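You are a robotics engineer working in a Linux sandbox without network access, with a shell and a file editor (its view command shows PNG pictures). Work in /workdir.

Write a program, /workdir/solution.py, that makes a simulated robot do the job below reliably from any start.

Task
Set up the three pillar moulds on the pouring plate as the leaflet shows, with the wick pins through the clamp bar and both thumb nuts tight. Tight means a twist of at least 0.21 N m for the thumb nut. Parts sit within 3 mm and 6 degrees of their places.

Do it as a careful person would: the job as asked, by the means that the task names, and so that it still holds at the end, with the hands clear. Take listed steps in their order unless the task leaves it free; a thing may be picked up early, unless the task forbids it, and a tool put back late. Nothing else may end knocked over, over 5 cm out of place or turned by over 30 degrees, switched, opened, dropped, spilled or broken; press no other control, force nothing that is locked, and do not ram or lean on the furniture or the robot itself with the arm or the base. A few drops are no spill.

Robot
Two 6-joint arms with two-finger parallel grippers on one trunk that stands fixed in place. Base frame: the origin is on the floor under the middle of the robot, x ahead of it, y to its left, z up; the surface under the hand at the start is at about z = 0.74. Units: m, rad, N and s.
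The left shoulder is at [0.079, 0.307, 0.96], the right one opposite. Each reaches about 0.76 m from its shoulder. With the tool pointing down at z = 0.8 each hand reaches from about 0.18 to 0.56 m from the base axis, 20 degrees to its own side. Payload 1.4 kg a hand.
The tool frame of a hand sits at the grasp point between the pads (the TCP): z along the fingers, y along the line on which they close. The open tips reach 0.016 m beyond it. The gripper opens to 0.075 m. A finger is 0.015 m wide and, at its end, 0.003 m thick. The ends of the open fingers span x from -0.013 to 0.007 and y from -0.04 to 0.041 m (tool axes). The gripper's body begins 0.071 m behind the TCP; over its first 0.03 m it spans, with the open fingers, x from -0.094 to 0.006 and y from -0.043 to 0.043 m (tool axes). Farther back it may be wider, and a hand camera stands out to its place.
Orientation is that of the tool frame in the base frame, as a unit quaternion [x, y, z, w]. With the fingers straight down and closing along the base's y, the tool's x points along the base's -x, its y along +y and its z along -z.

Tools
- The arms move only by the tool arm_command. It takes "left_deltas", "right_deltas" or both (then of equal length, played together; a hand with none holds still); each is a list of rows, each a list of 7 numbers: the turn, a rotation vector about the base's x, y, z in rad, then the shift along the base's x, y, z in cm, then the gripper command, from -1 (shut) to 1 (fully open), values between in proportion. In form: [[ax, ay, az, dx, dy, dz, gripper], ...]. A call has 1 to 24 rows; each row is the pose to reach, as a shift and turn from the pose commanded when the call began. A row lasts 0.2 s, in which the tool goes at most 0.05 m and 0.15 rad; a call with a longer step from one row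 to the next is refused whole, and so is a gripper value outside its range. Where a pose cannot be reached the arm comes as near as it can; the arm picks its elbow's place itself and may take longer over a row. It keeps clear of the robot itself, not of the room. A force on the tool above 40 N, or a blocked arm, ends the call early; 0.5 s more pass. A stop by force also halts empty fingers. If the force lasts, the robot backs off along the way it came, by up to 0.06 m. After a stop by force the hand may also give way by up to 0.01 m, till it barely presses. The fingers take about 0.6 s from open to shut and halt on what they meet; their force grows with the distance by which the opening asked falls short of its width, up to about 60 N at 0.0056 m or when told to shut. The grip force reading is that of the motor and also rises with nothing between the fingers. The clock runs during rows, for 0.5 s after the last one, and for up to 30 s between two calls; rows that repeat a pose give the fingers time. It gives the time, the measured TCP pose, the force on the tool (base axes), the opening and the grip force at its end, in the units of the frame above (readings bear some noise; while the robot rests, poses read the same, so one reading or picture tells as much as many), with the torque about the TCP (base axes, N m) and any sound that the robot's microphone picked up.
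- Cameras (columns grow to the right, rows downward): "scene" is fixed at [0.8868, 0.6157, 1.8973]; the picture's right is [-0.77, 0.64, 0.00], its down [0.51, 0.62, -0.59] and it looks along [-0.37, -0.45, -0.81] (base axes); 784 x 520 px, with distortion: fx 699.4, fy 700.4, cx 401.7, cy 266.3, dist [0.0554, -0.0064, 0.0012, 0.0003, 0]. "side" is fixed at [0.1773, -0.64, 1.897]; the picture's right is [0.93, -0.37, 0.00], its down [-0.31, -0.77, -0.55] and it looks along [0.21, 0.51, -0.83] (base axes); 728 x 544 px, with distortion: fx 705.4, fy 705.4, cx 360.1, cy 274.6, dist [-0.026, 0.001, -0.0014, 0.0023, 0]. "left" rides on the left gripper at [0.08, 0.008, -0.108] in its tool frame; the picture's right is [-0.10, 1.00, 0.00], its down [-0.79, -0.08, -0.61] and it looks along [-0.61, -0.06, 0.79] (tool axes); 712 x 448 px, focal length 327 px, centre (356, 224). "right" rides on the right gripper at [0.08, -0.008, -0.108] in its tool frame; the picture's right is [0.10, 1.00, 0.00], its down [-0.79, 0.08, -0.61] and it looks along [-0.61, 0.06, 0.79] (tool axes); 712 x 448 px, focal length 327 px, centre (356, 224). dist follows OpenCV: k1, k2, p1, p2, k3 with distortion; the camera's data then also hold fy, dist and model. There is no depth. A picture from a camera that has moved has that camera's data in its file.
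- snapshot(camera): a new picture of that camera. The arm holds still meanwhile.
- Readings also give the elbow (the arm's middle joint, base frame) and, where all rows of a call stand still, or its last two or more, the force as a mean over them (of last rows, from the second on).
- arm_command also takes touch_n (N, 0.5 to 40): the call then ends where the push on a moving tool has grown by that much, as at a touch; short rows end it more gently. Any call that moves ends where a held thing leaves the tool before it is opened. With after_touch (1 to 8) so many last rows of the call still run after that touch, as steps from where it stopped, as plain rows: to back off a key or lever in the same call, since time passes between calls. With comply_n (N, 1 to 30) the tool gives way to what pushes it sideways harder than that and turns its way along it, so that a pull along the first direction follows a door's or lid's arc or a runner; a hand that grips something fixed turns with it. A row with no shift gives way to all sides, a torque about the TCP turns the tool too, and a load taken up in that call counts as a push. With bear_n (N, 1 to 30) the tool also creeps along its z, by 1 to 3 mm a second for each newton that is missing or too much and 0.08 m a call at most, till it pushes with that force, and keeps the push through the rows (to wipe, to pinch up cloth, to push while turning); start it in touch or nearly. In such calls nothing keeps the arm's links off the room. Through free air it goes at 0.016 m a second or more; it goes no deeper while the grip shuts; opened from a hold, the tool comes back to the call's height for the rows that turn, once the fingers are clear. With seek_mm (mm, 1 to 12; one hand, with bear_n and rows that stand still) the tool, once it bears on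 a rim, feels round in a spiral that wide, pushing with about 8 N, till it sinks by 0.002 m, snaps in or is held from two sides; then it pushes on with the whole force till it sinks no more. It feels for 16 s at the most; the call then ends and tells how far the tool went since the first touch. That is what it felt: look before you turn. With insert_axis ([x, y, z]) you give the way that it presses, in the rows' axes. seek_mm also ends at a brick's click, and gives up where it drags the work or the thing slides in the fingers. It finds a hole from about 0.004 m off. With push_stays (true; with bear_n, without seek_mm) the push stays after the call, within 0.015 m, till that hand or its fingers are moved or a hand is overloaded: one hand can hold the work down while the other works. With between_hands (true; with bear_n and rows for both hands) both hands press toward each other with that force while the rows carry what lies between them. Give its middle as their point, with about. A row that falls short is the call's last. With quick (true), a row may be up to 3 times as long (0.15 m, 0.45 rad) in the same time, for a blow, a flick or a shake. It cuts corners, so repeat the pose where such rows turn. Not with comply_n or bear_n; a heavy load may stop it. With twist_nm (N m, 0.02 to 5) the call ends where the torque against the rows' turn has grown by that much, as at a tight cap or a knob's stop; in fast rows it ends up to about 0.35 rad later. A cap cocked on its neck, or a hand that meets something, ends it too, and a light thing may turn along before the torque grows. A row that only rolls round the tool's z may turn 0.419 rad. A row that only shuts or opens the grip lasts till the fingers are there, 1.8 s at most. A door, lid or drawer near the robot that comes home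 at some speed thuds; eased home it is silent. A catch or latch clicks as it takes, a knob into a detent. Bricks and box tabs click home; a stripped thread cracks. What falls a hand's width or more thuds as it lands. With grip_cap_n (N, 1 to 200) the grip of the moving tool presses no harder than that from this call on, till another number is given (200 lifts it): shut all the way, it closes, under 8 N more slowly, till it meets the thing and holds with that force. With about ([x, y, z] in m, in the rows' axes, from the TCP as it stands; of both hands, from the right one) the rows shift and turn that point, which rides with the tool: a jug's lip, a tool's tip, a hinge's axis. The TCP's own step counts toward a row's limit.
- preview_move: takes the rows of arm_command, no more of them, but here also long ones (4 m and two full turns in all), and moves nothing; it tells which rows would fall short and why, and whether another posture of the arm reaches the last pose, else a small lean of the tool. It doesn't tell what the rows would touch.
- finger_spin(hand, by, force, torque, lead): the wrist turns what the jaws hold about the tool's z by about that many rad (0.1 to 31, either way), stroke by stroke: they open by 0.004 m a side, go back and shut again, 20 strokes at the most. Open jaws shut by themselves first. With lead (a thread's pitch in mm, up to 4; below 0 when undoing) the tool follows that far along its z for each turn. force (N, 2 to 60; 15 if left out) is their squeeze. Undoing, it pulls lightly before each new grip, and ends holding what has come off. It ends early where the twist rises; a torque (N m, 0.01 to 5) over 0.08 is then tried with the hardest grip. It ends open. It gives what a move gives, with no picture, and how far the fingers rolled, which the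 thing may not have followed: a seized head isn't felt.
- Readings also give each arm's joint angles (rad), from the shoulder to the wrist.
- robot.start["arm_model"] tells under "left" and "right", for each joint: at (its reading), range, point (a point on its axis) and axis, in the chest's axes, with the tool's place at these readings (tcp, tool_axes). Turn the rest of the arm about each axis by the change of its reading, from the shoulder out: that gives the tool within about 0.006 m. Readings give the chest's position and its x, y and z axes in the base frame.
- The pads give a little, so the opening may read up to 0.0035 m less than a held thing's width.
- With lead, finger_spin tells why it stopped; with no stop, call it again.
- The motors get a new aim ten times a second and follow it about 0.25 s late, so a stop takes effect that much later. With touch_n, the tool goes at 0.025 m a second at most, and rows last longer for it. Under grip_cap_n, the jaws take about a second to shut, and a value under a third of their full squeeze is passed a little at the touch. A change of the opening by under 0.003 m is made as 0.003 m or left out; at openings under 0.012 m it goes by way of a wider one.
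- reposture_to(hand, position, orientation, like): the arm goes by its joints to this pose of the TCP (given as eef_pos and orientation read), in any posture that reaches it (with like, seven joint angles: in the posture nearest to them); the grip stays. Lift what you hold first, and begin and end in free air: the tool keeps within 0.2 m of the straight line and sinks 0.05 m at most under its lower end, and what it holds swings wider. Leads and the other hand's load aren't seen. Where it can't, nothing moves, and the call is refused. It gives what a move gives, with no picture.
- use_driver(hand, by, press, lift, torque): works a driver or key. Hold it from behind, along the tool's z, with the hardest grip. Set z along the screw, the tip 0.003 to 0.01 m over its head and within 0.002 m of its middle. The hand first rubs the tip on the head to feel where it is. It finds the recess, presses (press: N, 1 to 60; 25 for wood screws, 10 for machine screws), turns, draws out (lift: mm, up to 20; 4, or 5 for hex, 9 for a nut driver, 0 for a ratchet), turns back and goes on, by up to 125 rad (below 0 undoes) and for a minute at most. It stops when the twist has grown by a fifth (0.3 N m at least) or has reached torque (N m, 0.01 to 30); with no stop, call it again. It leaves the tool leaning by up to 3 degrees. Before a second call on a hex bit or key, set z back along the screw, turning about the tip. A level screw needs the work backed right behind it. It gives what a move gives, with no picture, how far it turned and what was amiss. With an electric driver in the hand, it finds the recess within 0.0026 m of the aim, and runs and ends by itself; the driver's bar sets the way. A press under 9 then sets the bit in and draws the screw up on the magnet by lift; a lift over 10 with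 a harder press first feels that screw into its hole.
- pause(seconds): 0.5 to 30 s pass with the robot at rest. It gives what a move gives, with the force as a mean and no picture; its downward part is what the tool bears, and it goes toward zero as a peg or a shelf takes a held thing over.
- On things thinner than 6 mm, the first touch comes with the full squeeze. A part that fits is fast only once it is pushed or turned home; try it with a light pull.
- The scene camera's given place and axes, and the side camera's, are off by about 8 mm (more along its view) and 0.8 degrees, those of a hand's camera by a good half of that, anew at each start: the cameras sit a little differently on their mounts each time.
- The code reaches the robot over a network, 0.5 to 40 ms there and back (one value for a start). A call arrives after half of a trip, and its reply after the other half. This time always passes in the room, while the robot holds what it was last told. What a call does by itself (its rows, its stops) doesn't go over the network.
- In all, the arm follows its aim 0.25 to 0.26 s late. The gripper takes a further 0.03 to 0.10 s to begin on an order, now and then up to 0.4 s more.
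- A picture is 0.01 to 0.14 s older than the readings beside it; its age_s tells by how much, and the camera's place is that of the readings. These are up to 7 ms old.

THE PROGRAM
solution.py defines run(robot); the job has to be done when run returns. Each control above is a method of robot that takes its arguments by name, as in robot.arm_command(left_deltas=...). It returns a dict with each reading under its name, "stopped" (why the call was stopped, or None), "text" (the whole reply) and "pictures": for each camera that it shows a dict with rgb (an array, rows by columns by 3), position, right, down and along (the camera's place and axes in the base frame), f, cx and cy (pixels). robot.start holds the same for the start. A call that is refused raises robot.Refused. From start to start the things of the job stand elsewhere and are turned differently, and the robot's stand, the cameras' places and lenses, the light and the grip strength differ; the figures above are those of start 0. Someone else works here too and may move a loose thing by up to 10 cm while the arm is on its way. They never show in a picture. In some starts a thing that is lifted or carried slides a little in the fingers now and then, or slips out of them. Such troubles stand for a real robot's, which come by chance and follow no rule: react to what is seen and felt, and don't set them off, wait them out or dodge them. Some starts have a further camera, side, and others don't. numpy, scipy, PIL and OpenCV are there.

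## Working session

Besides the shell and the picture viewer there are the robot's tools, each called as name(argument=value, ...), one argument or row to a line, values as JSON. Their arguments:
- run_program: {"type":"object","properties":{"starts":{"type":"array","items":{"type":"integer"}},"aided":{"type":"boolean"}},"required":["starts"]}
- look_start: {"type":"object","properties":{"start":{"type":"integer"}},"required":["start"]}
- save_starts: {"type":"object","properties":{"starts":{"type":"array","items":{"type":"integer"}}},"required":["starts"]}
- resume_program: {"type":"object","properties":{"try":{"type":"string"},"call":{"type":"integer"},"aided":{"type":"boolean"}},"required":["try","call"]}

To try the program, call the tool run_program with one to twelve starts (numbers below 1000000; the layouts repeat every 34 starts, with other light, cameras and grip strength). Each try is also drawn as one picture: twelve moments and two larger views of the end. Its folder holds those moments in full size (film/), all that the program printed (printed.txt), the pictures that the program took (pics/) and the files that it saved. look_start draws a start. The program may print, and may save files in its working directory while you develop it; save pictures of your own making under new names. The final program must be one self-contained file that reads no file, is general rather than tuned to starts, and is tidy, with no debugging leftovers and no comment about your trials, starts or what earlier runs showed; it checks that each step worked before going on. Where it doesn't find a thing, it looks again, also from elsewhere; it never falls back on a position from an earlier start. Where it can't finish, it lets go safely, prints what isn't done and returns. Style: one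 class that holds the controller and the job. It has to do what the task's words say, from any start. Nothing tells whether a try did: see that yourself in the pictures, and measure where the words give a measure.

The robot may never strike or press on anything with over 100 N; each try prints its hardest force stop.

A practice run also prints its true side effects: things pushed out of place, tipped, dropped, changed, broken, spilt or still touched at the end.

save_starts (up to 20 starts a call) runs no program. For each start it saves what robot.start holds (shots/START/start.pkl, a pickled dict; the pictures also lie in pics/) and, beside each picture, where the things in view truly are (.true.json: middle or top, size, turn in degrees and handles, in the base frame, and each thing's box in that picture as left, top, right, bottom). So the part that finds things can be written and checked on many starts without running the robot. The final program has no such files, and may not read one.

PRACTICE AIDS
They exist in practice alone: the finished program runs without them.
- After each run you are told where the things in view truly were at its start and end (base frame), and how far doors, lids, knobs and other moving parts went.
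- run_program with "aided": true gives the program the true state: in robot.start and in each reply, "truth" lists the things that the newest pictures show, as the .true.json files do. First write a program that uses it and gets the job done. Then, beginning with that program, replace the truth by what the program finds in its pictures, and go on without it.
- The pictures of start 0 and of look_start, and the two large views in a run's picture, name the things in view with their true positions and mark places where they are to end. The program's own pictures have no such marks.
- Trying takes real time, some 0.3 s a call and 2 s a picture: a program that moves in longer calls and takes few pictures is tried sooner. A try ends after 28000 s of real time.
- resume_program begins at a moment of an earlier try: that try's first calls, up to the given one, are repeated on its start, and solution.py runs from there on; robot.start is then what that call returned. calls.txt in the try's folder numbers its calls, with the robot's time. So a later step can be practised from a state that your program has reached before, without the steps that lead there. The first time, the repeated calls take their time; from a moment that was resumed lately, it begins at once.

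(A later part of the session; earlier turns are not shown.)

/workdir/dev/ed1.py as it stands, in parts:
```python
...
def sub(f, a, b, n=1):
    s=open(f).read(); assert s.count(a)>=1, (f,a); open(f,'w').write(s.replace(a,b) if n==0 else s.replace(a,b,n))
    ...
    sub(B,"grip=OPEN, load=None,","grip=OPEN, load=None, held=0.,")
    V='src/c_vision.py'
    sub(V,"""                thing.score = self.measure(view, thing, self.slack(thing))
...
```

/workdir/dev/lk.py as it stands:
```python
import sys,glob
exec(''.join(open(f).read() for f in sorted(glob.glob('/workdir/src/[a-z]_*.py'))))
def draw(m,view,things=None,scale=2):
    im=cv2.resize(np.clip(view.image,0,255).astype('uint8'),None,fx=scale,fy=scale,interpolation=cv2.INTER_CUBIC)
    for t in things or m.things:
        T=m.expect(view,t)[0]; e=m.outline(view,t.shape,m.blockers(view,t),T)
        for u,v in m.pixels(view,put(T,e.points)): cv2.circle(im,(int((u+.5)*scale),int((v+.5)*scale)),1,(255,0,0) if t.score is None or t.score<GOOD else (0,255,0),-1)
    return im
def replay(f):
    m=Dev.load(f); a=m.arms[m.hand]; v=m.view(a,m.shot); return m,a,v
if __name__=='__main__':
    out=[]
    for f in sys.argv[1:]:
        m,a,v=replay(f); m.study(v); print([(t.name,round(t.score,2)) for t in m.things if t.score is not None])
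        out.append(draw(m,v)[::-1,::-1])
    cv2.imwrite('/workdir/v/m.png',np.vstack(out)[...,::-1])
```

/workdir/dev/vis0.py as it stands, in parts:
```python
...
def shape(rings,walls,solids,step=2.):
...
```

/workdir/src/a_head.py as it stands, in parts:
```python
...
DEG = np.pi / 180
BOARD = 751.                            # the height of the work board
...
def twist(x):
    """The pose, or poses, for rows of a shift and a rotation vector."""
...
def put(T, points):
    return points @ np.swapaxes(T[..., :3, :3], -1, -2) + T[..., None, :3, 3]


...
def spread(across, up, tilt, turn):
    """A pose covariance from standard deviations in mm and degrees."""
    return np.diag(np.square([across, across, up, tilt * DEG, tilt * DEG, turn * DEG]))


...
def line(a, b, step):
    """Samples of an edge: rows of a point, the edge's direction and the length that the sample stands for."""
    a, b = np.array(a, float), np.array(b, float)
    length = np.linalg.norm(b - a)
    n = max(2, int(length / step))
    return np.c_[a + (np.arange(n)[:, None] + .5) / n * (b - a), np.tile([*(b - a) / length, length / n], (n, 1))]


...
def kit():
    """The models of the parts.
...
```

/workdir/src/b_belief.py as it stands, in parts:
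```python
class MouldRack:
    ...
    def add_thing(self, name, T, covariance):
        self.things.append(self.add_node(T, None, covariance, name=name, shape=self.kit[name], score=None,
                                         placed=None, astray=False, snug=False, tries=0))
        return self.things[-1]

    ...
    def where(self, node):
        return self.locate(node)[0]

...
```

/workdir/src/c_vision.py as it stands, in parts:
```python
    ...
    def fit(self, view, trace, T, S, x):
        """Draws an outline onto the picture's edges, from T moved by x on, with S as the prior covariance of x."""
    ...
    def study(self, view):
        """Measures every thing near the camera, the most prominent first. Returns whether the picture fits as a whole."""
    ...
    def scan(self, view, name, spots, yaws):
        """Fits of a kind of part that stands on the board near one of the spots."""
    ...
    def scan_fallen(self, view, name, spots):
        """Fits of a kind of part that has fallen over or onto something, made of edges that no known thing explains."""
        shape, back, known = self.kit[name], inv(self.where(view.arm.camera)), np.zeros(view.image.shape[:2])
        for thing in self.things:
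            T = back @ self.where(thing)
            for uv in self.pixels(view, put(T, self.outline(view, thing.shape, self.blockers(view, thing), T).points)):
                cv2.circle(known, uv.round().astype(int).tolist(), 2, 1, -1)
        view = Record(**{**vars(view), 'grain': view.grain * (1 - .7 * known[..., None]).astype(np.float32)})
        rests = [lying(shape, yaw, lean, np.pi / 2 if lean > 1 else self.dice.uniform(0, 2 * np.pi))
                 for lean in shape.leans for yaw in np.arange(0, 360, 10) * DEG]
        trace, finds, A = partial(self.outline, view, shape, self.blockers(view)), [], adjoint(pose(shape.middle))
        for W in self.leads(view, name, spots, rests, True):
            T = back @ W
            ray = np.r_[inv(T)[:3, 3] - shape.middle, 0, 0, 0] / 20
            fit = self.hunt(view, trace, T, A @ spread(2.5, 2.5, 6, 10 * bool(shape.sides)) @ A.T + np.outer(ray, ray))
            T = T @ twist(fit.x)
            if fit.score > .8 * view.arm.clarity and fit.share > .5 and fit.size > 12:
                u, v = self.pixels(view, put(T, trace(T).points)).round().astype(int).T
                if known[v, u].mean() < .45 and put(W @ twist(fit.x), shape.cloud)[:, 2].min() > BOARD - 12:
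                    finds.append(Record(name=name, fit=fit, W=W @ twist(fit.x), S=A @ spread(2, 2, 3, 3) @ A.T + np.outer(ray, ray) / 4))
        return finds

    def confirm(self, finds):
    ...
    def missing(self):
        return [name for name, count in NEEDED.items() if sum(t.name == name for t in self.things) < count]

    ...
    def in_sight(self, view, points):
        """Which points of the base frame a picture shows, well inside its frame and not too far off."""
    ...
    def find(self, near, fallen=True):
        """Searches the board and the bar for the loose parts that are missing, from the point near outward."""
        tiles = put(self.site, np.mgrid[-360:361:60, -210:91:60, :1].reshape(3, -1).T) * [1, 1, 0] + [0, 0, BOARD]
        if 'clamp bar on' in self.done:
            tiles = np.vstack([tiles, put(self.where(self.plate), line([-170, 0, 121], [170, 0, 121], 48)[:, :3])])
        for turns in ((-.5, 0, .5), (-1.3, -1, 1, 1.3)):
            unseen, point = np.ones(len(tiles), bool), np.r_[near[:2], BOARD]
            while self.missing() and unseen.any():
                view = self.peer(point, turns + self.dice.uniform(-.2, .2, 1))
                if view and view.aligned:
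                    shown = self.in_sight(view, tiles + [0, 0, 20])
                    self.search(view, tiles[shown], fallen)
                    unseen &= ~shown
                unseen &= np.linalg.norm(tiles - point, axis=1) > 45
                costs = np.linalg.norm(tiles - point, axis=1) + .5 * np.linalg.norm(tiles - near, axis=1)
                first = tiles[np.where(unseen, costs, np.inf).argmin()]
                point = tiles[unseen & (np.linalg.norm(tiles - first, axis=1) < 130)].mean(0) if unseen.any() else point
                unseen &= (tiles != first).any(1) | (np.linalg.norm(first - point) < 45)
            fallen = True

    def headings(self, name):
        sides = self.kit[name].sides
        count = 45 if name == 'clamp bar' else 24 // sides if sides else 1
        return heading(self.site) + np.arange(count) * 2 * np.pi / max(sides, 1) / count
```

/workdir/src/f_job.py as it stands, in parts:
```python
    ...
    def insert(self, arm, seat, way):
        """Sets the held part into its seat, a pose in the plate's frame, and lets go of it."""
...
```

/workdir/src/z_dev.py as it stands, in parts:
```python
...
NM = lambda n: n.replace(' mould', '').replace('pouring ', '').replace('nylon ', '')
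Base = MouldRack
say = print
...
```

```bash
cd /workdir; ls dev; cat dev/fake.py; for s in 12 30 13 19 20 26 3 9 22 29 11; do echo $s; grep -h DROP runs/047_start$s/log.txt | tail -1; done; nproc
```

```text
armcls.txt
base.py
crop.py
dump
e2.py
e3.py
e4.py
e5.py
e6.py
e7.py
e8.py
ed1.py
eef.json
fake.py
feas.py
fing.pkl
fing.py
free.py
fs.py
held.py
hook.py
ins.py
j1.py
j2.py
j3.py
kin.py
lk.py
ln.py
mk.sh
mont.py
mv.py
o1.py
p1.py
pl.py
pr.py
pull.py
q1.py
q2.py
q3.py
resume.txt
sheet.py
src_v1
src_v2
src_v3
src_v4
t1.py
t10.py
t11.py
t12.py
t2.py
t3.py
t4.py
t5.py
t6.py
t7.py
t8.py
t8b.py
t8c.py
t9.py
tab.py
tri.py
two.py
vis0.py
ws.py
ws2.py
x1.py
x10.py
x11.py
x12.py
x13.py
x14.py
x15.py
x2.py
x3.py
x4.py
x5.py
x6.py
x7.py
x8.py
x9.py
zoom.py
"""Offline smoke test: perfect kinematics, no pictures."""
import sys,json,glob; sys.path.insert(0,'/workdir/dev')
from t2 import layout
exec(''.join(open(f).read() for f in sorted(glob.glob('/workdir/src/[a-z]_*.py'))))
import collections,inspect
names=collections.Counter(l.split('def ')[1].split('(')[0] for f in sorted(glob.glob('/workdir/src/[b-y]_*.py')) for l in open(f) if l.startswith('    def '))
assert max(names.values())==1,names.most_common(2)
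FRICTION*=0; STIFFNESS=STIFFNESS*1e9
class Robot:
    class Refused(Exception): pass
    def __init__(s,start): s.start=start; s.r={k:v for k,v in start.items() if k!='pictures'}; s.r['stopped']=None; s.n=0; s.low=99
    def reposture_to(s,**k): s.r=dict(s.r,stopped=None); return s.r
    def arm_command(s,left_deltas=None,right_deltas=None,**o):
        m=s.m; hand='left' if left_deltas else 'right'; arm=m.arms[hand]; rows=np.array(left_deltas or right_deltas)
        assert len(rows)<=24 and np.abs(rows[:,6]).max()<=1
        P=np.array([moved(arm.aim,np.r_[10*r[3:6],r[:3]]) for r in rows]); st=gap(np.r_[[arm.aim],P[:-1]],P); k=3 if o.get('quick') else 1
        assert np.linalg.norm(st[:,:3],axis=1).max()<=50*k and np.linalg.norm(st[:,3:],axis=1).max()<=.15*k
        q=arm.q
        for T in P: q,miss=m.backward(arm,T,q,arm.limits,8)
        r=s.r=dict(s.r); T=m.forward(arm,q)[0]
        r[hand+'_eef_pos']=T[:3,3]/1000; r[hand+'_orientation']=Rotation.from_matrix(T[:3,:3]).as_quat(); j=np.zeros(7); j[JOINTS]=q; r[hand+'_joint angles']=j
        w=(rows[-1,6]+1)/2*OPEN; r[hand+'_wrist_torque']=[0,0,0]; r[hand+'_ft_force']=[0,0,0]
        r[hand+'_finger_force']=5
        if w<1:
            p=put(T,PAD[None])[0]; t=arm.load or min(m.things,key=lambda t:np.linalg.norm(m.where(t)[:3,3]+[0,0,t.shape.tips+4]-p)); w=t.shape.width-.5
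            if t.placed and t.name=='thumb nut':
                t.T[2,3]+=gap(arm.reading,T)[5]*1.25/2/np.pi; r[hand+'_wrist_torque']=[0,0,max(0,(130.2-t.T[2,3])*2)]
                if 'twist_nm' in o and t.T[2,3]<130.1: t.T[2,3]=130.1; r['stopped']='the torque grew'
                else: r['stopped']=None
        else: r['stopped']=None
        r[hand+'_width']=w/1000; r['time_s']=round(r['time_s']+.2*len(rows)+.5,1); s.n+=1
        return r
class Fake(Base):
    def look(s,arm):
        for t in s.things: t.score=1.
        return Record(aligned=True)
    def survey(s): pass
    def approach(s,t,p):
        s.log.append(f"{t.name[0]}{t.name.split()[-1][0]}{p.arm.hand[0].upper()}{np.arctan2(p.link[0,2],-p.link[2,2])/DEG:.0f}" if p.cost<np.inf else 'INF'); super().approach(t,p)
    def swing(s,p):
        w=super().swing(p); s.log.append(f"~{w.arm.hand[0].upper()}{np.arccos(-w.link[2,2])/DEG:.0f}/{np.ptp(w.yaws)/DEG:.0f}"); return w
    def attempt(s,step):
        def logged():
            try: return step()
            except RuntimeError as e: s.log.append(f'<<{e}>>'); raise
        return super().attempt(logged)
def world(k,cls=Fake):
    s0=pickle.load(open(f'/workdir/shots/{k}/start.pkl','rb'))
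    tr=sum((json.load(open(f))['things'] for f in glob.glob(f'/workdir/shots/{k}/pics/*.true.json')),[])
    r=Robot(s0); m=r.m=cls(r); m.log=[]
    for n,T in layout(tr):
        if n=='board': continue
        if n=='clamp bar':
            b=[t for t in tr if t['name']==n]
            if b: T=pose([*(1000*np.array(b[0]['centre'][:2])),751],yaw=b[0]['yaw']*DEG)
        t=m.add_thing(NM(n),T,m.resting(30,20))
    m.plate=m.things[0]; m.site=m.where(m.plate)
    return m
if __name__=='__main__':
  for k in [int(a) for a in sys.argv[1:]] or range(34):
    m=world(k); t0=time.time(); m.run()
    print(k,m.site[:2,3].round(),'pull',round(np.linalg.norm((m.site-m.where(m.plate))[:2,3])),'calls',m.robot.n,'t',m.reply['time_s'],'cpu',round(time.time()-t0),' '.join(m.log),flush=True)
12
DROP 42 hexagon seal f=0.81 at [-60. -20.  46.] -> [-64. -15.  26.] tilt 0 BAD
30
DROP 97 round seal f=0.86 at [ -6. -23.  45.] -> [ -8. -22.  26.] tilt 0 BAD
13
DROP 105 wick pin f=0.80 at [-78. -29.  67.] -> [ -90. -106.   13.] tilt 89 BAD
19
DROP 104 wick pin f=0.79 at [-84. -36.  68.] -> [ -86. -130.   15.] tilt 87 BAD
20
DROP 333 hexagon tube f=0.34 at [ 175. -107.  102.] -> [179. -31.  23.] tilt 90 BAD
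26
DROP 190 hexagon tube f=0.71 at [ -3. -35. 172.] -> [   9. -143.   32.] tilt 78 BAD
3
DROP 185 hexagon tube f=0.68 at [-54. -85. 108.] -> [-147.  -90.   24.] tilt 90 BAD
9
DROP 263 round tube f=0.58 at [ 47. -99. 103.] -> [-40. -93.  25.] tilt 90 BAD
22
DROP 383 collar f=0.82 at [150.  -4. 164.] -> [145.  -2. 125.] tilt 0 BAD
29
DROP 258 clamp bar f=0.98 at [ -1. -48. 156.] -> [ -0. -77.   6.] tilt 180 BAD
11
2
```

```bash
cd /workdir; cat > dev/fa.py <<'E'
import sys; sys.path.insert(0,'/workdir/dev')
from lk import *
CASES={12:(46,48,51),30:(100,102,105),13:(108,110,113),19:(107,109,112),20:(339,341,344),26:(193,195,198),3:(188,190,193),9:(266,268,271),22:(389,391,394),29:(261,263,266)}
def tiles_of(m):
    tiles = put(m.site, np.mgrid[-360:361:60, -210:91:60, :1].reshape(3, -1).T) * [1, 1, 0] + [0, 0, BOARD]
    if 'clamp bar on' in m.done:
        tiles = np.vstack([tiles, put(m.where(m.plate), line([-170, 0, 121], [170, 0, 121], 48)[:, :3])])
    return tiles
def err(m,name,W):
    c=put(W,m.kit[name].middle)[0]
    xs=[x for x in m.truth if NM(x['name'])==name]
    if not xs: return 999,None
    x=min(xs,key=lambda x:np.linalg.norm(1000*np.array(x['centre'])-c))
    return round(np.linalg.norm(1000*np.array(x['centre'])-c)),x.get('tilt')
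if __name__=='__main__':
  for s in map(int,sys.argv[1:]):
    out=[]
    for n in CASES[s]:
        m,a,v=replay(f'runs/047_start{s}/lk_{n}.pkl'); ok=Base.study(m,v)
        tiles=tiles_of(m); shown=m.in_sight(v,tiles+[0,0,20])
        for name in m.missing():
            t0=time.process_time()
            st=m.scan(v,name,tiles[shown&(tiles[:,2]<BOARD+1)],m.headings(name))
            t1=time.process_time()
            fs=sorted(m.scan_fallen(v,name,tiles[shown]),key=lambda f:-f.fit.score)
            say(s,n,name,'ok',ok,'clar %.2f'%a.clarity,'tiles',shown.sum(),'cpu %.1f %.1f'%(t1-t0,time.process_time()-t1),
              'stand',[(round(f.fit.score,2),err(m,name,f.W)[0]) for f in st][:3],
              'fallen',[(round(f.fit.score,2),round(np.arccos(f.W[2,2])/DEG),*err(m,name,f.W)) for f in fs[:5]],flush=True)
            if fs:
                t=m.add_thing(name,fs[0].W,fs[0].S); t.score=0
        out.append(draw(m,v,None,1)[::-1,::-1])
    cv2.imwrite(f'v/fa{s}.png',np.hstack(out)[...,::-1])
E
(python3 dev/fa.py 12 30 13 19 20 > /tmp/a1 2>&1 &) ; python3 dev/fa.py 26 3 9 22 29; sleep 20; cat /tmp/a1
```

```text
26 193 hexagon tube ok True clar 0.62 tiles 24 cpu 0.7 14.2 stand [] fallen [(np.float64(0.69), 101, 5, 78), (np.float64(0.68), 101, 5, 78), (np.float64(0.67), 79, 5, 78), (np.float64(0.67), 79, 5, 78), (np.float64(0.54), 92, 176, 78)]
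26 195 hexagon tube ok True clar 0.62 tiles 16 cpu 0.7 9.8 stand [] fallen [(np.float64(0.63), 100, 5, 78), (np.float64(0.62), 100, 5, 78), (np.float64(0.62), 99, 6, 78), (np.float64(0.62), 87, 12, 78), (np.float64(0.62), 87, 12, 78)]
26 198 hexagon tube ok True clar 0.62 tiles 22 cpu 0.8 13.2 stand [] fallen [(np.float64(0.68), 80, 5, 78), (np.float64(0.68), 79, 5, 78), (np.float64(0.68), 100, 5, 78), (np.float64(0.55), 87, 10, 78), (np.float64(0.55), 87, 10, 78)]
3 188 hexagon tube ok True clar 0.66 tiles 23 cpu 0.8 13.6 stand [] fallen [(np.float64(0.69), 91, 10, 90), (np.float64(0.69), 91, 10, 90), (np.float64(0.69), 91, 10, 90), (np.float64(0.69), 89, 10, 90), (np.float64(0.69), 89, 10, 90)]
3 190 hexagon tube ok True clar 0.66 tiles 22 cpu 0.7 13.1 stand [] fallen [(np.float64(0.72), 91, 11, 90), (np.float64(0.72), 90, 11, 90), (np.float64(0.72), 89, 11, 90), (np.float64(0.72), 90, 11, 90), (np.float64(0.71), 89, 11, 90)]
3 193 hexagon tube ok True clar 0.66 tiles 21 cpu 0.7 12.3 stand [] fallen [(np.float64(0.72), 89, 10, 90), (np.float64(0.72), 89, 10, 90), (np.float64(0.72), 89, 10, 90), (np.float64(0.72), 89, 10, 90), (np.float64(0.72), 91, 10, 90)]
9 266 round tube ok True clar 0.65 tiles 21 cpu 0.4 11.8 stand [] fallen [(np.float64(0.67), 85, 6, 90), (np.float64(0.67), 89, 4, 90), (np.float64(0.67), 91, 3, 90), (np.float64(0.66), 91, 3, 90), (np.float64(0.66), 89, 4, 90)]
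9 268 round tube ok True clar 0.64 tiles 16 cpu 0.5 9.3 stand [] fallen [(np.float64(0.7), 92, 4, 90), (np.float64(0.7), 91, 4, 90), (np.float64(0.7), 91, 4, 90), (np.float64(0.7), 91, 4, 90), (np.float64(0.69), 88, 3, 90)]
9 271 round tube ok True clar 0.63 tiles 22 cpu 0.5 12.6 stand [] fallen [(np.float64(0.7), 89, 2, 90), (np.float64(0.7), 89, 2, 90), (np.float64(0.7), 89, 2, 90), (np.float64(0.7), 91, 2, 90), (np.float64(0.7), 91, 2, 90)]
22 389 collar ok True clar 0.66 tiles 20 cpu 0.2 4.7 stand [] fallen [(np.float64(0.72), 1, 5, 0), (np.float64(0.72), 1, 5, 0), (np.float64(0.72), 1, 5, 0), (np.float64(0.72), 1, 5, 0), (np.float64(0.72), 1, 5, 0)]
22 391 collar ok True clar 0.66 tiles 18 cpu 0.2 4.9 stand [] fallen [(np.float64(0.72), 1, 5, 0), (np.float64(0.72), 1, 5, 0), (np.float64(0.72), 1, 5, 0), (np.float64(0.72), 1, 5, 0), (np.float64(0.71), 1, 5, 0)]
22 394 collar ok True clar 0.66 tiles 20 cpu 0.2 5.1 stand [] fallen [(np.float64(0.74), 1, 7, 0), (np.float64(0.73), 1, 7, 0), (np.float64(0.73), 1, 7, 0), (np.float64(0.73), 1, 7, 0), (np.float64(0.73), 1, 7, 0)]
29 261 clamp bar ok True clar 0.61 tiles 18 cpu 1.8 5.9 stand [(np.float64(0.7), 3), (np.float64(0.57), 27), (np.float64(0.56), 28)] fallen [(np.float64(0.64), 16, 4, 180), (np.float64(0.6), 15, 4, 180), (np.float64(0.56), 13, 45, 180), (np.float64(0.55), 12, 48, 180), (np.float64(0.55), 41, 187, 180)]
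29 263 clamp bar ok True clar 0.60 tiles 17 cpu 1.7 6.0 stand [(np.float64(0.54), 60), (np.float64(0.58), 24), (np.float64(0.61), 21)] fallen [(np.float64(0.61), 0, 23, 180), (np.float64(0.6), 20, 40, 180), (np.float64(0.54), 10, 140, 180), (np.float64(0.53), 13, 42, 180), (np.float64(0.51), 45, 177, 180)]
29 266 clamp bar ok True clar 0.60 tiles 21 cpu 2.4 7.4 stand [(np.float64(0.71), 3), (np.float64(0.64), 81), (np.float64(0.6), 53)] fallen [(np.float64(0.7), 1, 3, 180), (np.float64(0.7), 1, 3, 180), (np.float64(0.7), 1, 3, 180), (np.float64(0.65), 1, 81, 180), (np.float64(0.65), 1, 81, 180)]
12 46 hexagon seal ok True clar 0.67 tiles 22 cpu 0.7 8.9 stand [] fallen [(np.float64(0.67), 0, 17, 0), (np.float64(0.67), 1, 17, 0), (np.float64(0.67), 1, 17, 0), (np.float64(0.66), 1, 17, 0), (np.float64(0.66), 1, 17, 0)]
12 48 hexagon seal ok True clar 0.67 tiles 18 cpu 0.6 7.4 stand [] fallen [(np.float64(0.67), 0, 17, 0), (np.float64(0.67), 0, 17, 0), (np.float64(0.66), 1, 17, 0), (np.float64(0.66), 1, 17, 0), (np.float64(0.66), 0, 17, 0)]
12 51 hexagon seal ok True clar 0.67 tiles 21 cpu 0.8 9.0 stand [] fallen [(np.float64(0.68), 1, 17, 0), (np.float64(0.68), 1, 17, 0), (np.float64(0.68), 1, 17, 0), (np.float64(0.67), 2, 17, 0), (np.float64(0.66), 2, 17, 0)]
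30 100 round seal ok True clar 0.65 tiles 24 cpu 0.2 10.1 stand [] fallen [(np.float64(0.65), 1, 12, 0), (np.float64(0.65), 0, 11, 0), (np.float64(0.65), 0, 11, 0), (np.float64(0.65), 0, 11, 0), (np.float64(0.65), 1, 11, 0)]
30 102 round seal ok True clar 0.64 tiles 23 cpu 0.2 10.0 stand [] fallen [(np.float64(0.65), 1, 12, 0), (np.float64(0.65), 1, 11, 0), (np.float64(0.64), 1, 11, 0), (np.float64(0.64), 1, 11, 0), (np.float64(0.64), 1, 11, 0)]
30 105 round seal ok True clar 0.64 tiles 21 cpu 0.2 9.2 stand [] fallen [(np.float64(0.65), 3, 12, 0), (np.float64(0.65), 3, 13, 0), (np.float64(0.65), 3, 13, 0), (np.float64(0.65), 3, 12, 0), (np.float64(0.65), 1, 12, 0)]
13 108 wick pin ok True clar 0.63 tiles 25 cpu 0.4 10.6 stand [] fallen [(np.float64(0.63), 91, 15, 89), (np.float64(0.63), 65, 16, 89), (np.float64(0.61), 85, 14, 89), (np.float64(0.55), 86, 67, 89), (np.float64(0.55), 91, 26, 89)]
13 110 wick pin ok True clar 0.63 tiles 19 cpu 0.4 8.7 stand [] fallen [(np.float64(0.67), 79, 67, 89), (np.float64(0.62), 89, 14, 89), (np.float64(0.61), 70, 66, 89), (np.float64(0.59), 70, 95, 89), (np.float64(0.58), 84, 91, 89)]
13 113 wick pin ok True clar 0.62 tiles 22 cpu 0.4 9.6 stand [] fallen [(np.float64(0.62), 87, 14, 89), (np.float64(0.58), 22, 155, 89), (np.float64(0.57), 19, 155, 89), (np.float64(0.55), 20, 155, 89), (np.float64(0.55), 100, 170, 89)]
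19 107 wick pin ok True clar 0.66 tiles 23 cpu 0.4 10.4 stand [] fallen [(np.float64(0.69), 86, 57, 87), (np.float64(0.66), 86, 6, 87), (np.float64(0.65), 95, 57, 87), (np.float64(0.64), 89, 6, 87), (np.float64(0.58), 46, 25, 87)]
19 109 wick pin ok True clar 0.66 tiles 20 cpu 0.3 8.5 stand [] fallen [(np.float64(0.68), 89, 6, 87), (np.float64(0.68), 74, 8, 87), (np.float64(0.67), 92, 8, 87)]
19 112 wick pin ok True clar 0.66 tiles 19 cpu 0.4 8.2 stand [] fallen [(np.float64(0.66), 87, 5, 87), (np.float64(0.64), 98, 15, 87), (np.float64(0.63), 69, 10, 87), (np.float64(0.6), 95, 152, 87), (np.float64(0.57), 81, 73, 87)]
20 339 hexagon tube ok True clar 0.67 tiles 22 cpu 0.7 10.5 stand [] fallen [(np.float64(0.63), 91, 8, 90), (np.float64(0.63), 91, 7, 90), (np.float64(0.63), 91, 8, 90), (np.float64(0.62), 89, 8, 90), (np.float64(0.62), 89, 8, 90)]
20 339 square tube ok True clar 0.67 tiles 22 cpu 0.5 10.2 stand [] fallen [(np.float64(0.7), 40, 7, 40), (np.float64(0.7), 40, 7, 40), (np.float64(0.65), 43, 8, 40), (np.float64(0.61), 54, 15, 40), (np.float64(0.59), 75, 26, 40)]
20 341 hexagon tube ok True clar 0.67 tiles 22 cpu 0.6 12.1 stand [] fallen [(np.float64(0.73), 89, 7, 90), (np.float64(0.73), 89, 7, 90), (np.float64(0.73), 89, 8, 90), (np.float64(0.73), 89, 7, 90), (np.float64(0.73), 90, 8, 90)]
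20 341 square tube ok True clar 0.67 tiles 22 cpu 0.6 12.2 stand [] fallen [(np.float64(0.72), 41, 7, 40), (np.float64(0.72), 41, 7, 40), (np.float64(0.69), 48, 17, 40), (np.float64(0.68), 48, 18, 40), (np.float64(0.63), 55, 19, 40)]
20 344 hexagon tube ok True clar 0.66 tiles 19 cpu 0.7 11.5 stand [] fallen []
```

```bash
cd /workdir; tail -3 /tmp/a1; python3 -c "
import cv2,numpy as np
cv2.imwrite('v/m.png',np.vstack([cv2.imread(f'v/fa{s}.png') for s in (12,13,19)]))"; grep cmp runs/047_start12/log.txt | tail -2;  grep cmp runs/047_start13/log.txt | tail -2
```

```text
20 341 hexagon tube ok True clar 0.67 tiles 22 cpu 0.6 12.1 stand [] fallen [(np.float64(0.73), 89, 7, 90), (np.float64(0.73), 89, 7, 90), (np.float64(0.73), 89, 8, 90), (np.float64(0.73), 89, 7, 90), (np.float64(0.73), 90, 8, 90)]
20 341 square tube ok True clar 0.67 tiles 22 cpu 0.6 12.2 stand [] fallen [(np.float64(0.72), 41, 7, 40), (np.float64(0.72), 41, 7, 40), (np.float64(0.69), 48, 17, 40), (np.float64(0.68), 48, 18, 40), (np.float64(0.63), 55, 19, 40)]
20 344 hexagon tube ok True clar 0.66 tiles 19 cpu 0.7 11.5 stand [] fallen []
   cmp collar [ 292.3 -191.7  755.5] [-17.7   2.3   0.5] -90.1 -91.0 tilt 0 rel [320.5 -95.1   4. ]
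   cmp thumb nut [ 361.8 -193.   758.5] [-18.2   2.    0.5] -90.1 -91.0 tilt 0 rel [320.4 -25.1   7. ]
   cmp round seal [393.4 229.3 773. ] [-14.6  -0.7   0. ] -14.8 -96.0 tilt 0 rel [ 0.  0. 22.]
   cmp square seal [392.9 150.7 774.7] [-15.1  -1.3   1.7] -0.6 -91.0 tilt 0 rel [78.  -0.2 22. ]
```

View /workdir/v/m.png

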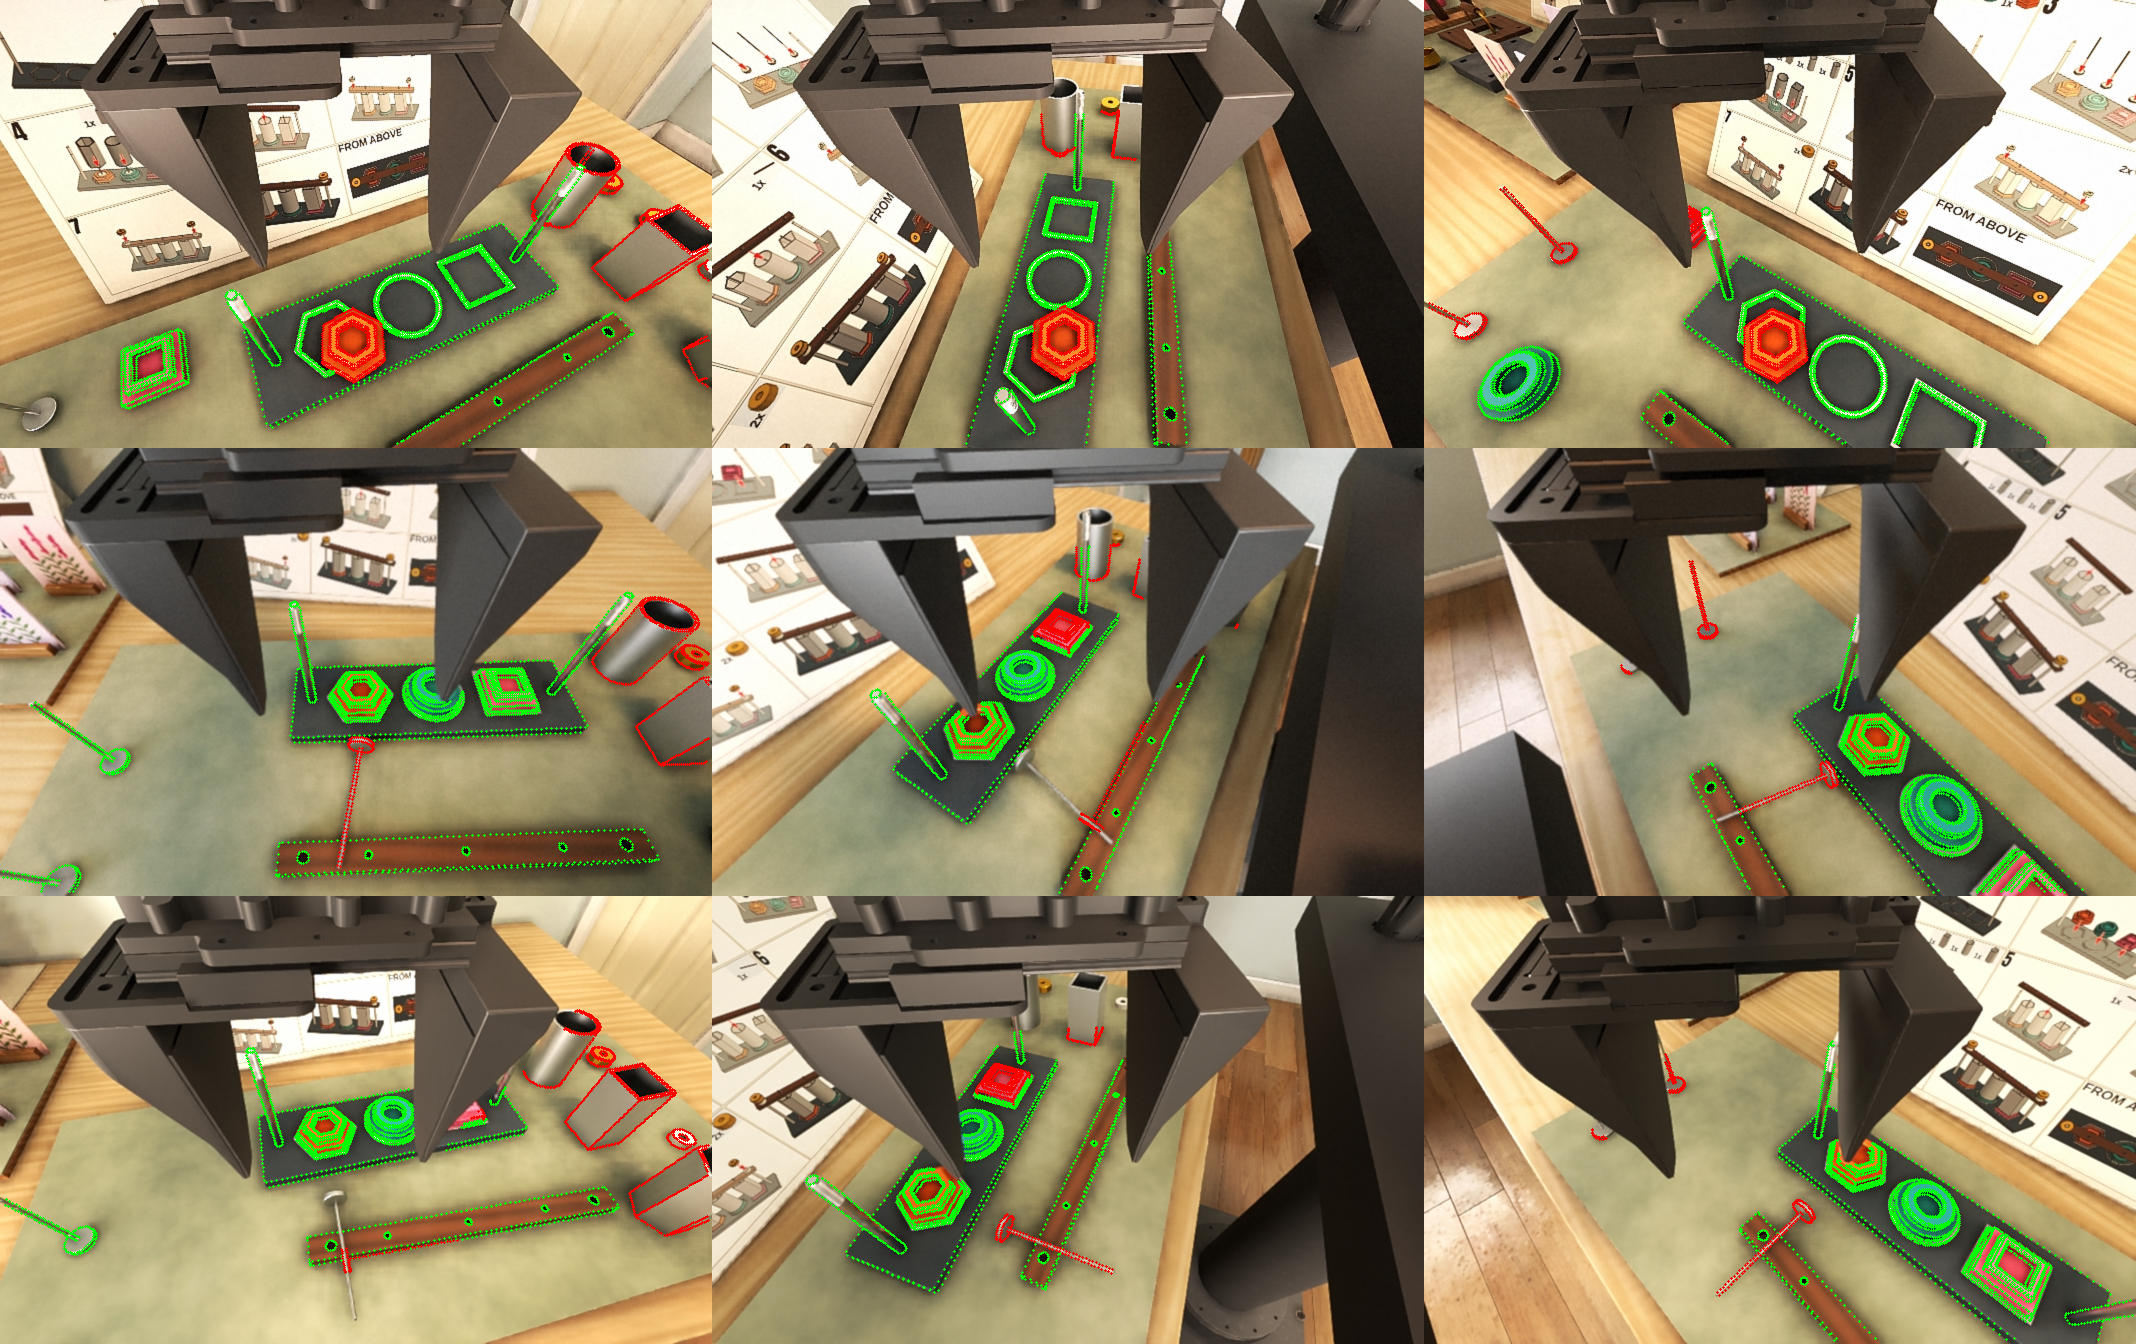

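```bash
cd /workdir; cat dev/ed1.py; python3 - <<'E'
import sys; sys.path.insert(0,'dev')
from ed1 import sub
sub('src/c_vision.py',"""                if known[v, u].mean() < .45 and put(W @ twist(fit.x), shape.cloud)[:, 2].min() > BOARD - 12:
                    finds.append(Record(name=name, fit=fit, W=W @ twist(fit.x), S=A @ spread(2, 2, 3, 3) @ A.T + np.outer(ray, ray) / 4))
""","""                if known[v, u].mean() < .45 and put(W @ twist(fit.x), shape.cloud)[:, 2].min() > BOARD - 12:
                    fit.known = known[v, u].mean()
                    finds.append(Record(name=name, fit=fit, W=W @ twist(fit.x), S=A @ spread(2, 2, 3, 3) @ A.T + np.outer(ray, ray) / 4))
""")
E
sed -i "s/'fallen',\[(round(f.fit.score,2),round(np.arccos(f.W\[2,2\])\/DEG),\*err(m,name,f.W)) for f in fs\[:5\]\]/'fallen',' '.join(f'[{f.fit.score:.2f} k{f.fit.known:.2f} n{f.fit.size:.0f} l{np.arccos(f.W[2,2])\/DEG:.0f} e{err(m,name,f.W)[0]}]' for f in fs[:9])/" dev/fa.py
(python3 dev/fa.py 13 20 > /tmp/a1 2>&1 &) ; python3 dev/fa.py 19 26 29 12; cat /tmp/a1
```

```text
import re
def sub(f, a, b, n=1):
    s=open(f).read(); assert s.count(a)>=1, (f,a); open(f,'w').write(s.replace(a,b) if n==0 else s.replace(a,b,n))
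if __name__=='__main__':
    H='src/a_head.py'
    sub(H,"NEEDED = {","""CLAMPED = 130.                          # the height of a tight nut over the board
# height: of the seat, entry: above it, where the part meets its guide, over: from where it comes down,
# force: that pushes it home, short: how far it may stay above the seat, aside: from where the seat is first seen
SEATS = {name: Record(**dict(zip(('height', 'entry', 'over', 'force', 'short', 'aside'), numbers))) for name, numbers in dict(
    seal=(12, 5, 22, 7, 2, 0), pin=(24, 8, 25, 7, 2, 0), tube=(24, 8, 118, 10, 2, 0), bar=(109, 33.5, 48, 7, 2, -45),
    collar=(121, 21.5, 38, 0, 3, 0), nut=(135, 7.5, 25, 6, 5.8, 0)).items()}
NEEDED = {""")
    sub(H,"STEP = 7.5 * DEG                        # by how much a nut is turned in a row\n",
        "STEP, FINE = 7.5 * DEG, 4 * DEG         # by how much a loose and a snug nut are turned in a row\nSNUG, TIGHT = .15, .33                  # torques in N m, the second with a margin for the joints' friction\n")
    sub(H,"def pose(place","""def require(condition, trouble):
    if not condition:
        raise RuntimeError(trouble)


def seen(thing):
    return thing.score is not None and thing.score > GOOD


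def pose(place""")
    sub(H,"def flats(sides)","""def upright(T):
    \"\"\"The pose of a part that stands on the board under T.\"\"\"
    return pose([*T[:2, 3], BOARD], yaw=heading(T))


def flats(sides)""")
    B='src/b_belief.py'
    sub(B,"        self.plate = self.site = None\n","        self.plate = self.site = None\n        self.lost, self.strayed = [], set()\n")
    sub(B,"""        self.things.append(self.add_node(T, None, self.resting(30, 20), name=name, shape=self.kit[name], placed=False))
        return self.things[-1]
""","""        self.things.append(self.add_node(T, None, self.resting(30, 20), name=name, shape=self.kit[name], score=None,
                                         placed=False, astray=False, snug=False))
        return self.things[-1]

    def forget(self, thing):
        \"\"\"Marks a thing that has left its place to be searched for.\"\"\"
        W = self.where(thing)
        if thing is self.plate:
            self.reset(thing, upright(W), None, self.resting(3, 3))
            thing.astray = True
        else:
            self.things = [t for t in self.things if t is not thing]
            self.lost.append(W[:3, 3])
        self.strayed.add(thing.name)
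""")
    sub(B,"grip=OPEN, load=None,","grip=OPEN, load=None, held=0.,")
    V='src/c_vision.py'
    sub(V,"""                thing.score = self.measure(view, thing, self.slack(thing))
""","""                thing.score = self.measure(view, thing, self.slack(thing))
                if thing.score is None or thing.score > GOOD or thing.placed or thing is self.plate:
                    continue
                if thing.parent is not None:
                    thing.score = self.measure(view, thing, 12 * self.slack(thing) + spread(0, 2, 2, 0))
                elif thing.score < GOOD / 2 and thing.name not in self.strayed:
                    self.forget(thing)
""")
    sub(V,"""    def vacant(self, points, margin=8):""","""    def vacant(self, points, margin=8, skip=None):""")
    sub(V,"""            if thing.parent is None:
                faces""","""            if thing.parent is None and thing is not skip:
                faces""")
    sub(V,"self.add_thing(find.name, pose([*W[:2, 3], BOARD], yaw=heading(W))))","self.add_thing(find.name, upright(W)))")
    sub(V,"            arm.grip = OPEN\n","            arm.grip = OPEN if arm.load is None else arm.grip\n")
    sub(V,"""        raise RuntimeError('the pouring plate is not to be seen')
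""","""        raise RuntimeError('the pouring plate is not to be seen')

    def find_plate_again(self):
        if self.peer(self.where(self.plate)[:3, 3]) and not seen(self.plate):
            rack = [t for t in self.things if t is self.plate or t.parent is self.plate]
            self.things = [t for t in self.things if not any(t is part for part in rack)]
            try:
                self.plate = self.find_plate(30)
            finally:
                self.things += [t for t in rack if t.parent is not None or t is self.plate]
            for thing in rack:
                thing.parent = thing.parent and self.plate
        self.plate.astray = False
""")
    sub(V,"""    def find_plate(self):
        yaws = np.r_[-102:-77:3, 78:103:3] * DEG
""","""    def find_plate(self, askew=12):
        \"\"\"Searches for the plate, which lies across the robot's way give or take so many degrees.\"\"\"
        yaws = np.add.outer([-90, 90], np.arange(-askew, askew + 1, 3)).ravel() * DEG
""")
    M='src/d_motion.py'
    sub(M,"""    def call(self, tool, **arguments):
        self.reply = getattr(self.robot, tool)(**arguments)
        for arm in self.arms.values():
            self.read(arm)
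""","""    def command(self, arm, aims, **options):
        \"\"\"One call with commanded poses as its rows. Returns whether the arm got through them all.\"\"\"
        steps = gap(arm.aim, aims)
        rows = np.c_[steps[:, 3:], steps[:, :3] / 10, np.full(len(steps), 2 * arm.grip / OPEN - 1)]
        self.reply = self.robot.arm_command(**{arm.hand + '_deltas': rows.tolist()}, **options)
        for each in self.arms.values():
            self.read(each)
        stop = self.reply['stopped'] or ''
        through = not stop and not any('reach' in key for key in self.reply)
        arm.aim = aims[-1] if through else arm.reading
        for each in self.arms.values():
            if each.load is not None and (each.opening < .6 * each.held or each is arm and 'left the tool' in stop):
                thing, each.load = each.load, None
                self.forget(thing)
                raise RuntimeError(f'the {thing.name} slipped out of the fingers')
        require(not stop or 'torque grew' in stop, f'the {arm.hand} arm was stopped')
        return through
""")
    s=open(M).read(); i=s.index("    def play(self"); j=s.index("    def drive(self")
    s=s[:i]+'''    def play(self, arm, aims, **options):
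        """Plays commanded poses, in as many rows and calls as they take."""
        rows, last = [], arm.aim
        for aim in aims:
            step = gap(last, aim)
            count = 1 + int(max(np.linalg.norm(step[:3]) / 48, np.linalg.norm(step[3:]) / .145) / (3 if 'quick' in options else 1))
            rows += [moved(last, step * (i + 1) / count) for i in range(count)]
            last = aim
        return all(self.command(arm, chunk, **options) for chunk in np.array_split(np.array(rows), (len(rows) + 23) // 24))

'''+s[j:]
    open(M,'w').write(s)
    P='src/e_plan.py'
    sub(P,"link, price = grip(shape, tilt, along), 2 * tilt + abs(along) / 50","link = pose(yaw=np.pi / 2 * (thing is self.plate)) @ grip(shape, tilt, along)\n                price = 2 * tilt + abs(along) / 50")
    J='src/f_job.py'
    sub(J,"        arm.load = thing\n\n    def lift","        arm.load, arm.held = thing, arm.opening\n\n    def lift")
    sub(J,"""        if not seen(thing) and thing is not arm.load and not thing.placed:
""","""        if not seen(thing) and not thing.placed:
""")
    sub(J,"""        self.sight(arm, thing)
        arm.grip = min(shape.width + 18, OPEN)
        self.glide(arm, target(16))
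        self.sight(arm, thing)
""","""        self.sight(arm, thing)
        require(not self.lost, 'something has been moved')
        arm.grip = min(shape.width + 18, OPEN)
        self.glide(arm, target(16))
        self.sight(arm, thing)
""")
    sub(J,"""            rise = np.clip(BOARD + SEATS[arm.load.name.split()[-1]].height + SEATS[arm.load.name.split()[-1]].over - W[2, 3], 5, 120)
""","""            way = SEATS[arm.load.name.split()[-1]]
            rise = np.clip(BOARD + way.height + way.over - W[2, 3], 5, 120)
""")
    sub(J,"""        def sight_both():
            self.sight(arm, thing)
""","""        def sight_both():
            self.look(arm)
""")
    sub(J,"""        self.release(arm, seat, self.plate, spread(.5, way.short / 3, .5, 1))
""","""        above = pose([0, 0, max(self.short_of(thing, seat)[2] - 1.5, 0)])
        self.release(arm, seat @ above, self.plate, spread(.5, way.short / 3, .5, 1))
""")
    sub(J,"""        self.reset(thing, pose(seat[:3, 3], yaw=heading(thing.T)), self.plate, spread(.2, .05, .05, .5))
        thing.placed, thing.snug = True, False
""","""        height = thing.T[2, 3] if name == 'thumb nut' else seat[2, 3]
        self.reset(thing, pose([*seat[:2, 3], height], yaw=heading(thing.T)), self.plate, spread(.2, .05, .05, .5))
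        thing.placed = True
""")
19 107 wick pin ok True clar 0.66 tiles 23 cpu 0.4 10.1 stand [] fallen [0.69 k0.40 n78 l86 e57] [0.66 k0.03 n82 l86 e6] [0.65 k0.40 n58 l95 e57] [0.64 k0.03 n80 l89 e6] [0.58 k0.06 n74 l46 e25] [0.56 k0.32 n67 l41 e148]
19 109 wick pin ok True clar 0.66 tiles 20 cpu 0.4 8.6 stand [] fallen [0.68 k0.03 n97 l89 e6] [0.68 k0.04 n99 l74 e8] [0.67 k0.03 n82 l92 e8]
19 112 wick pin ok True clar 0.66 tiles 19 cpu 0.3 8.5 stand [] fallen [0.66 k0.03 n96 l87 e5] [0.64 k0.01 n80 l98 e15] [0.63 k0.05 n97 l69 e10] [0.60 k0.22 n75 l95 e152] [0.57 k0.24 n74 l81 e73]
26 193 hexagon tube ok True clar 0.62 tiles 24 cpu 0.7 13.1 stand [] fallen [0.69 k0.05 n215 l101 e5] [0.68 k0.05 n215 l101 e5] [0.67 k0.08 n262 l79 e5] [0.67 k0.08 n263 l79 e5] [0.54 k0.34 n126 l92 e176] [0.50 k0.37 n153 l79 e174]
26 195 hexagon tube ok True clar 0.62 tiles 16 cpu 0.6 10.0 stand [] fallen [0.63 k0.05 n207 l100 e5] [0.62 k0.05 n208 l100 e5] [0.62 k0.05 n204 l99 e6] [0.62 k0.10 n224 l87 e12] [0.62 k0.10 n225 l87 e12] [0.62 k0.07 n248 l80 e5] [0.60 k0.07 n251 l78 e4] [0.59 k0.05 n200 l96 e9]
26 198 hexagon tube ok True clar 0.62 tiles 22 cpu 0.8 12.8 stand [] fallen [0.68 k0.08 n254 l80 e5] [0.68 k0.08 n255 l79 e5] [0.68 k0.06 n210 l100 e5] [0.55 k0.10 n198 l87 e10] [0.55 k0.10 n198 l87 e10] [0.53 k0.08 n254 l74 e5]
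29 261 clamp bar ok True clar 0.61 tiles 18 cpu 1.9 5.7 stand [(np.float64(0.7), 3), (np.float64(0.57), 27), (np.float64(0.56), 28)] fallen [0.64 k0.00 n231 l16 e4] [0.60 k0.00 n231 l15 e4] [0.56 k0.00 n185 l13 e45] [0.55 k0.00 n188 l12 e48] [0.55 k0.01 n119 l41 e187] [0.54 k0.00 n148 l14 e224] [0.52 k0.00 n138 l48 e203] [0.50 k0.00 n206 l18 e28]
29 263 clamp bar ok True clar 0.60 tiles 17 cpu 2.4 6.8 stand [(np.float64(0.54), 60), (np.float64(0.58), 24), (np.float64(0.61), 21)] fallen [0.61 k0.00 n144 l0 e23] [0.60 k0.00 n140 l20 e40] [0.54 k0.00 n149 l10 e140] [0.53 k0.00 n147 l13 e42] [0.51 k0.00 n194 l45 e177]
29 266 clamp bar ok True clar 0.60 tiles 21 cpu 2.6 7.9 stand [(np.float64(0.71), 3), (np.float64(0.64), 81), (np.float64(0.6), 53)] fallen [0.70 k0.00 n205 l1 e3] [0.70 k0.00 n205 l1 e3] [0.70 k0.00 n205 l1 e3] [0.65 k0.00 n146 l1 e81] [0.65 k0.00 n146 l1 e81] [0.60 k0.00 n173 l1 e48] [0.59 k0.01 n186 l45 e177] [0.58 k0.00 n178 l1 e43] [0.58 k0.00 n187 l12 e34]
12 46 hexagon seal ok True clar 0.67 tiles 22 cpu 0.7 9.6 stand [] fallen [0.67 k0.16 n330 l0 e17] [0.67 k0.16 n331 l1 e17] [0.67 k0.16 n331 l1 e17] [0.66 k0.16 n330 l1 e17] [0.66 k0.17 n313 l1 e17] [0.66 k0.17 n305 l2 e16] [0.65 k0.18 n333 l3 e16] [0.65 k0.17 n333 l3 e17] [0.64 k0.17 n307 l7 e16]
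12 48 hexagon seal ok True clar 0.67 tiles 18 cpu 0.6 8.0 stand [] fallen [0.67 k0.17 n334 l0 e17] [0.67 k0.18 n333 l0 e17] [0.66 k0.18 n344 l1 e17] [0.66 k0.18 n343 l1 e17] [0.66 k0.17 n334 l0 e17] [0.66 k0.18 n344 l1 e17] [0.64 k0.19 n306 l3 e18] [0.63 k0.19 n320 l3 e17] [0.60 k0.19 n311 l9 e18]
12 51 hexagon seal ok True clar 0.67 tiles 21 cpu 0.9 9.7 stand [] fallen [0.68 k0.18 n330 l1 e17] [0.68 k0.18 n331 l1 e17] [0.68 k0.19 n323 l1 e17] [0.67 k0.18 n335 l2 e17] [0.66 k0.18 n319 l2 e17] [0.66 k0.18 n307 l1 e17] [0.65 k0.18 n325 l2 e17] [0.65 k0.18 n327 l2 e17] [0.65 k0.18 n304 l3 e17]
13 108 wick pin ok True clar 0.63 tiles 25 cpu 0.4 11.1 stand [] fallen [0.63 k0.10 n82 l91 e15] [0.63 k0.12 n94 l65 e16] [0.61 k0.09 n97 l85 e14] [0.55 k0.12 n96 l86 e67] [0.55 k0.03 n100 l91 e26]
13 110 wick pin ok True clar 0.63 tiles 19 cpu 0.4 8.4 stand [] fallen [0.67 k0.27 n87 l79 e67] [0.62 k0.07 n85 l89 e14] [0.61 k0.23 n94 l70 e66] [0.59 k0.30 n64 l70 e95] [0.58 k0.29 n77 l84 e91] [0.56 k0.14 n68 l83 e184] [0.54 k0.16 n75 l97 e194] [0.53 k0.13 n76 l94 e199] [0.52 k0.01 n73 l94 e101]
13 113 wick pin ok True clar 0.62 tiles 22 cpu 0.4 9.3 stand [] fallen [0.62 k0.05 n98 l87 e14] [0.58 k0.00 n69 l22 e155] [0.57 k0.00 n76 l19 e155] [0.55 k0.00 n80 l20 e155] [0.55 k0.18 n84 l100 e170] [0.50 k0.00 n97 l67 e246]
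20 339 hexagon tube ok True clar 0.67 tiles 22 cpu 0.8 13.0 stand [] fallen [0.63 k0.09 n235 l91 e8] [0.63 k0.09 n235 l91 e7] [0.63 k0.08 n237 l91 e8] [0.62 k0.11 n197 l89 e8] [0.62 k0.11 n196 l89 e8] [0.61 k0.08 n232 l90 e8] [0.59 k0.10 n182 l82 e10] [0.58 k0.10 n204 l84 e10]
20 339 square tube ok True clar 0.67 tiles 22 cpu 0.7 13.0 stand [] fallen [0.70 k0.07 n238 l40 e7] [0.70 k0.07 n239 l40 e7] [0.65 k0.05 n208 l43 e8] [0.61 k0.07 n175 l54 e15] [0.59 k0.06 n176 l75 e26]
20 341 hexagon tube ok True clar 0.67 tiles 22 cpu 0.7 11.8 stand [] fallen [0.73 k0.05 n198 l89 e7] [0.73 k0.05 n198 l89 e7] [0.73 k0.05 n198 l89 e8] [0.73 k0.05 n198 l89 e7] [0.73 k0.04 n243 l90 e8] [0.73 k0.04 n241 l90 e8] [0.73 k0.04 n243 l90 e8] [0.73 k0.04 n243 l90 e8] [0.72 k0.04 n244 l90 e8]
20 341 square tube ok True clar 0.67 tiles 22 cpu 0.7 11.7 stand [] fallen [0.72 k0.05 n193 l41 e7] [0.72 k0.05 n193 l41 e7] [0.69 k0.05 n164 l48 e17] [0.68 k0.04 n130 l48 e18] [0.63 k0.03 n134 l55 e19] [0.55 k0.02 n124 l66 e12]
20 344 hexagon tube ok True clar 0.66 tiles 19 cpu 0.6 12.0 stand [] fallen 
20 344 square tube ok True clar 0.66 tiles 19 cpu 0.7 11.3 stand [] fallen [0.70 k0.05 n261 l40 e7]
```

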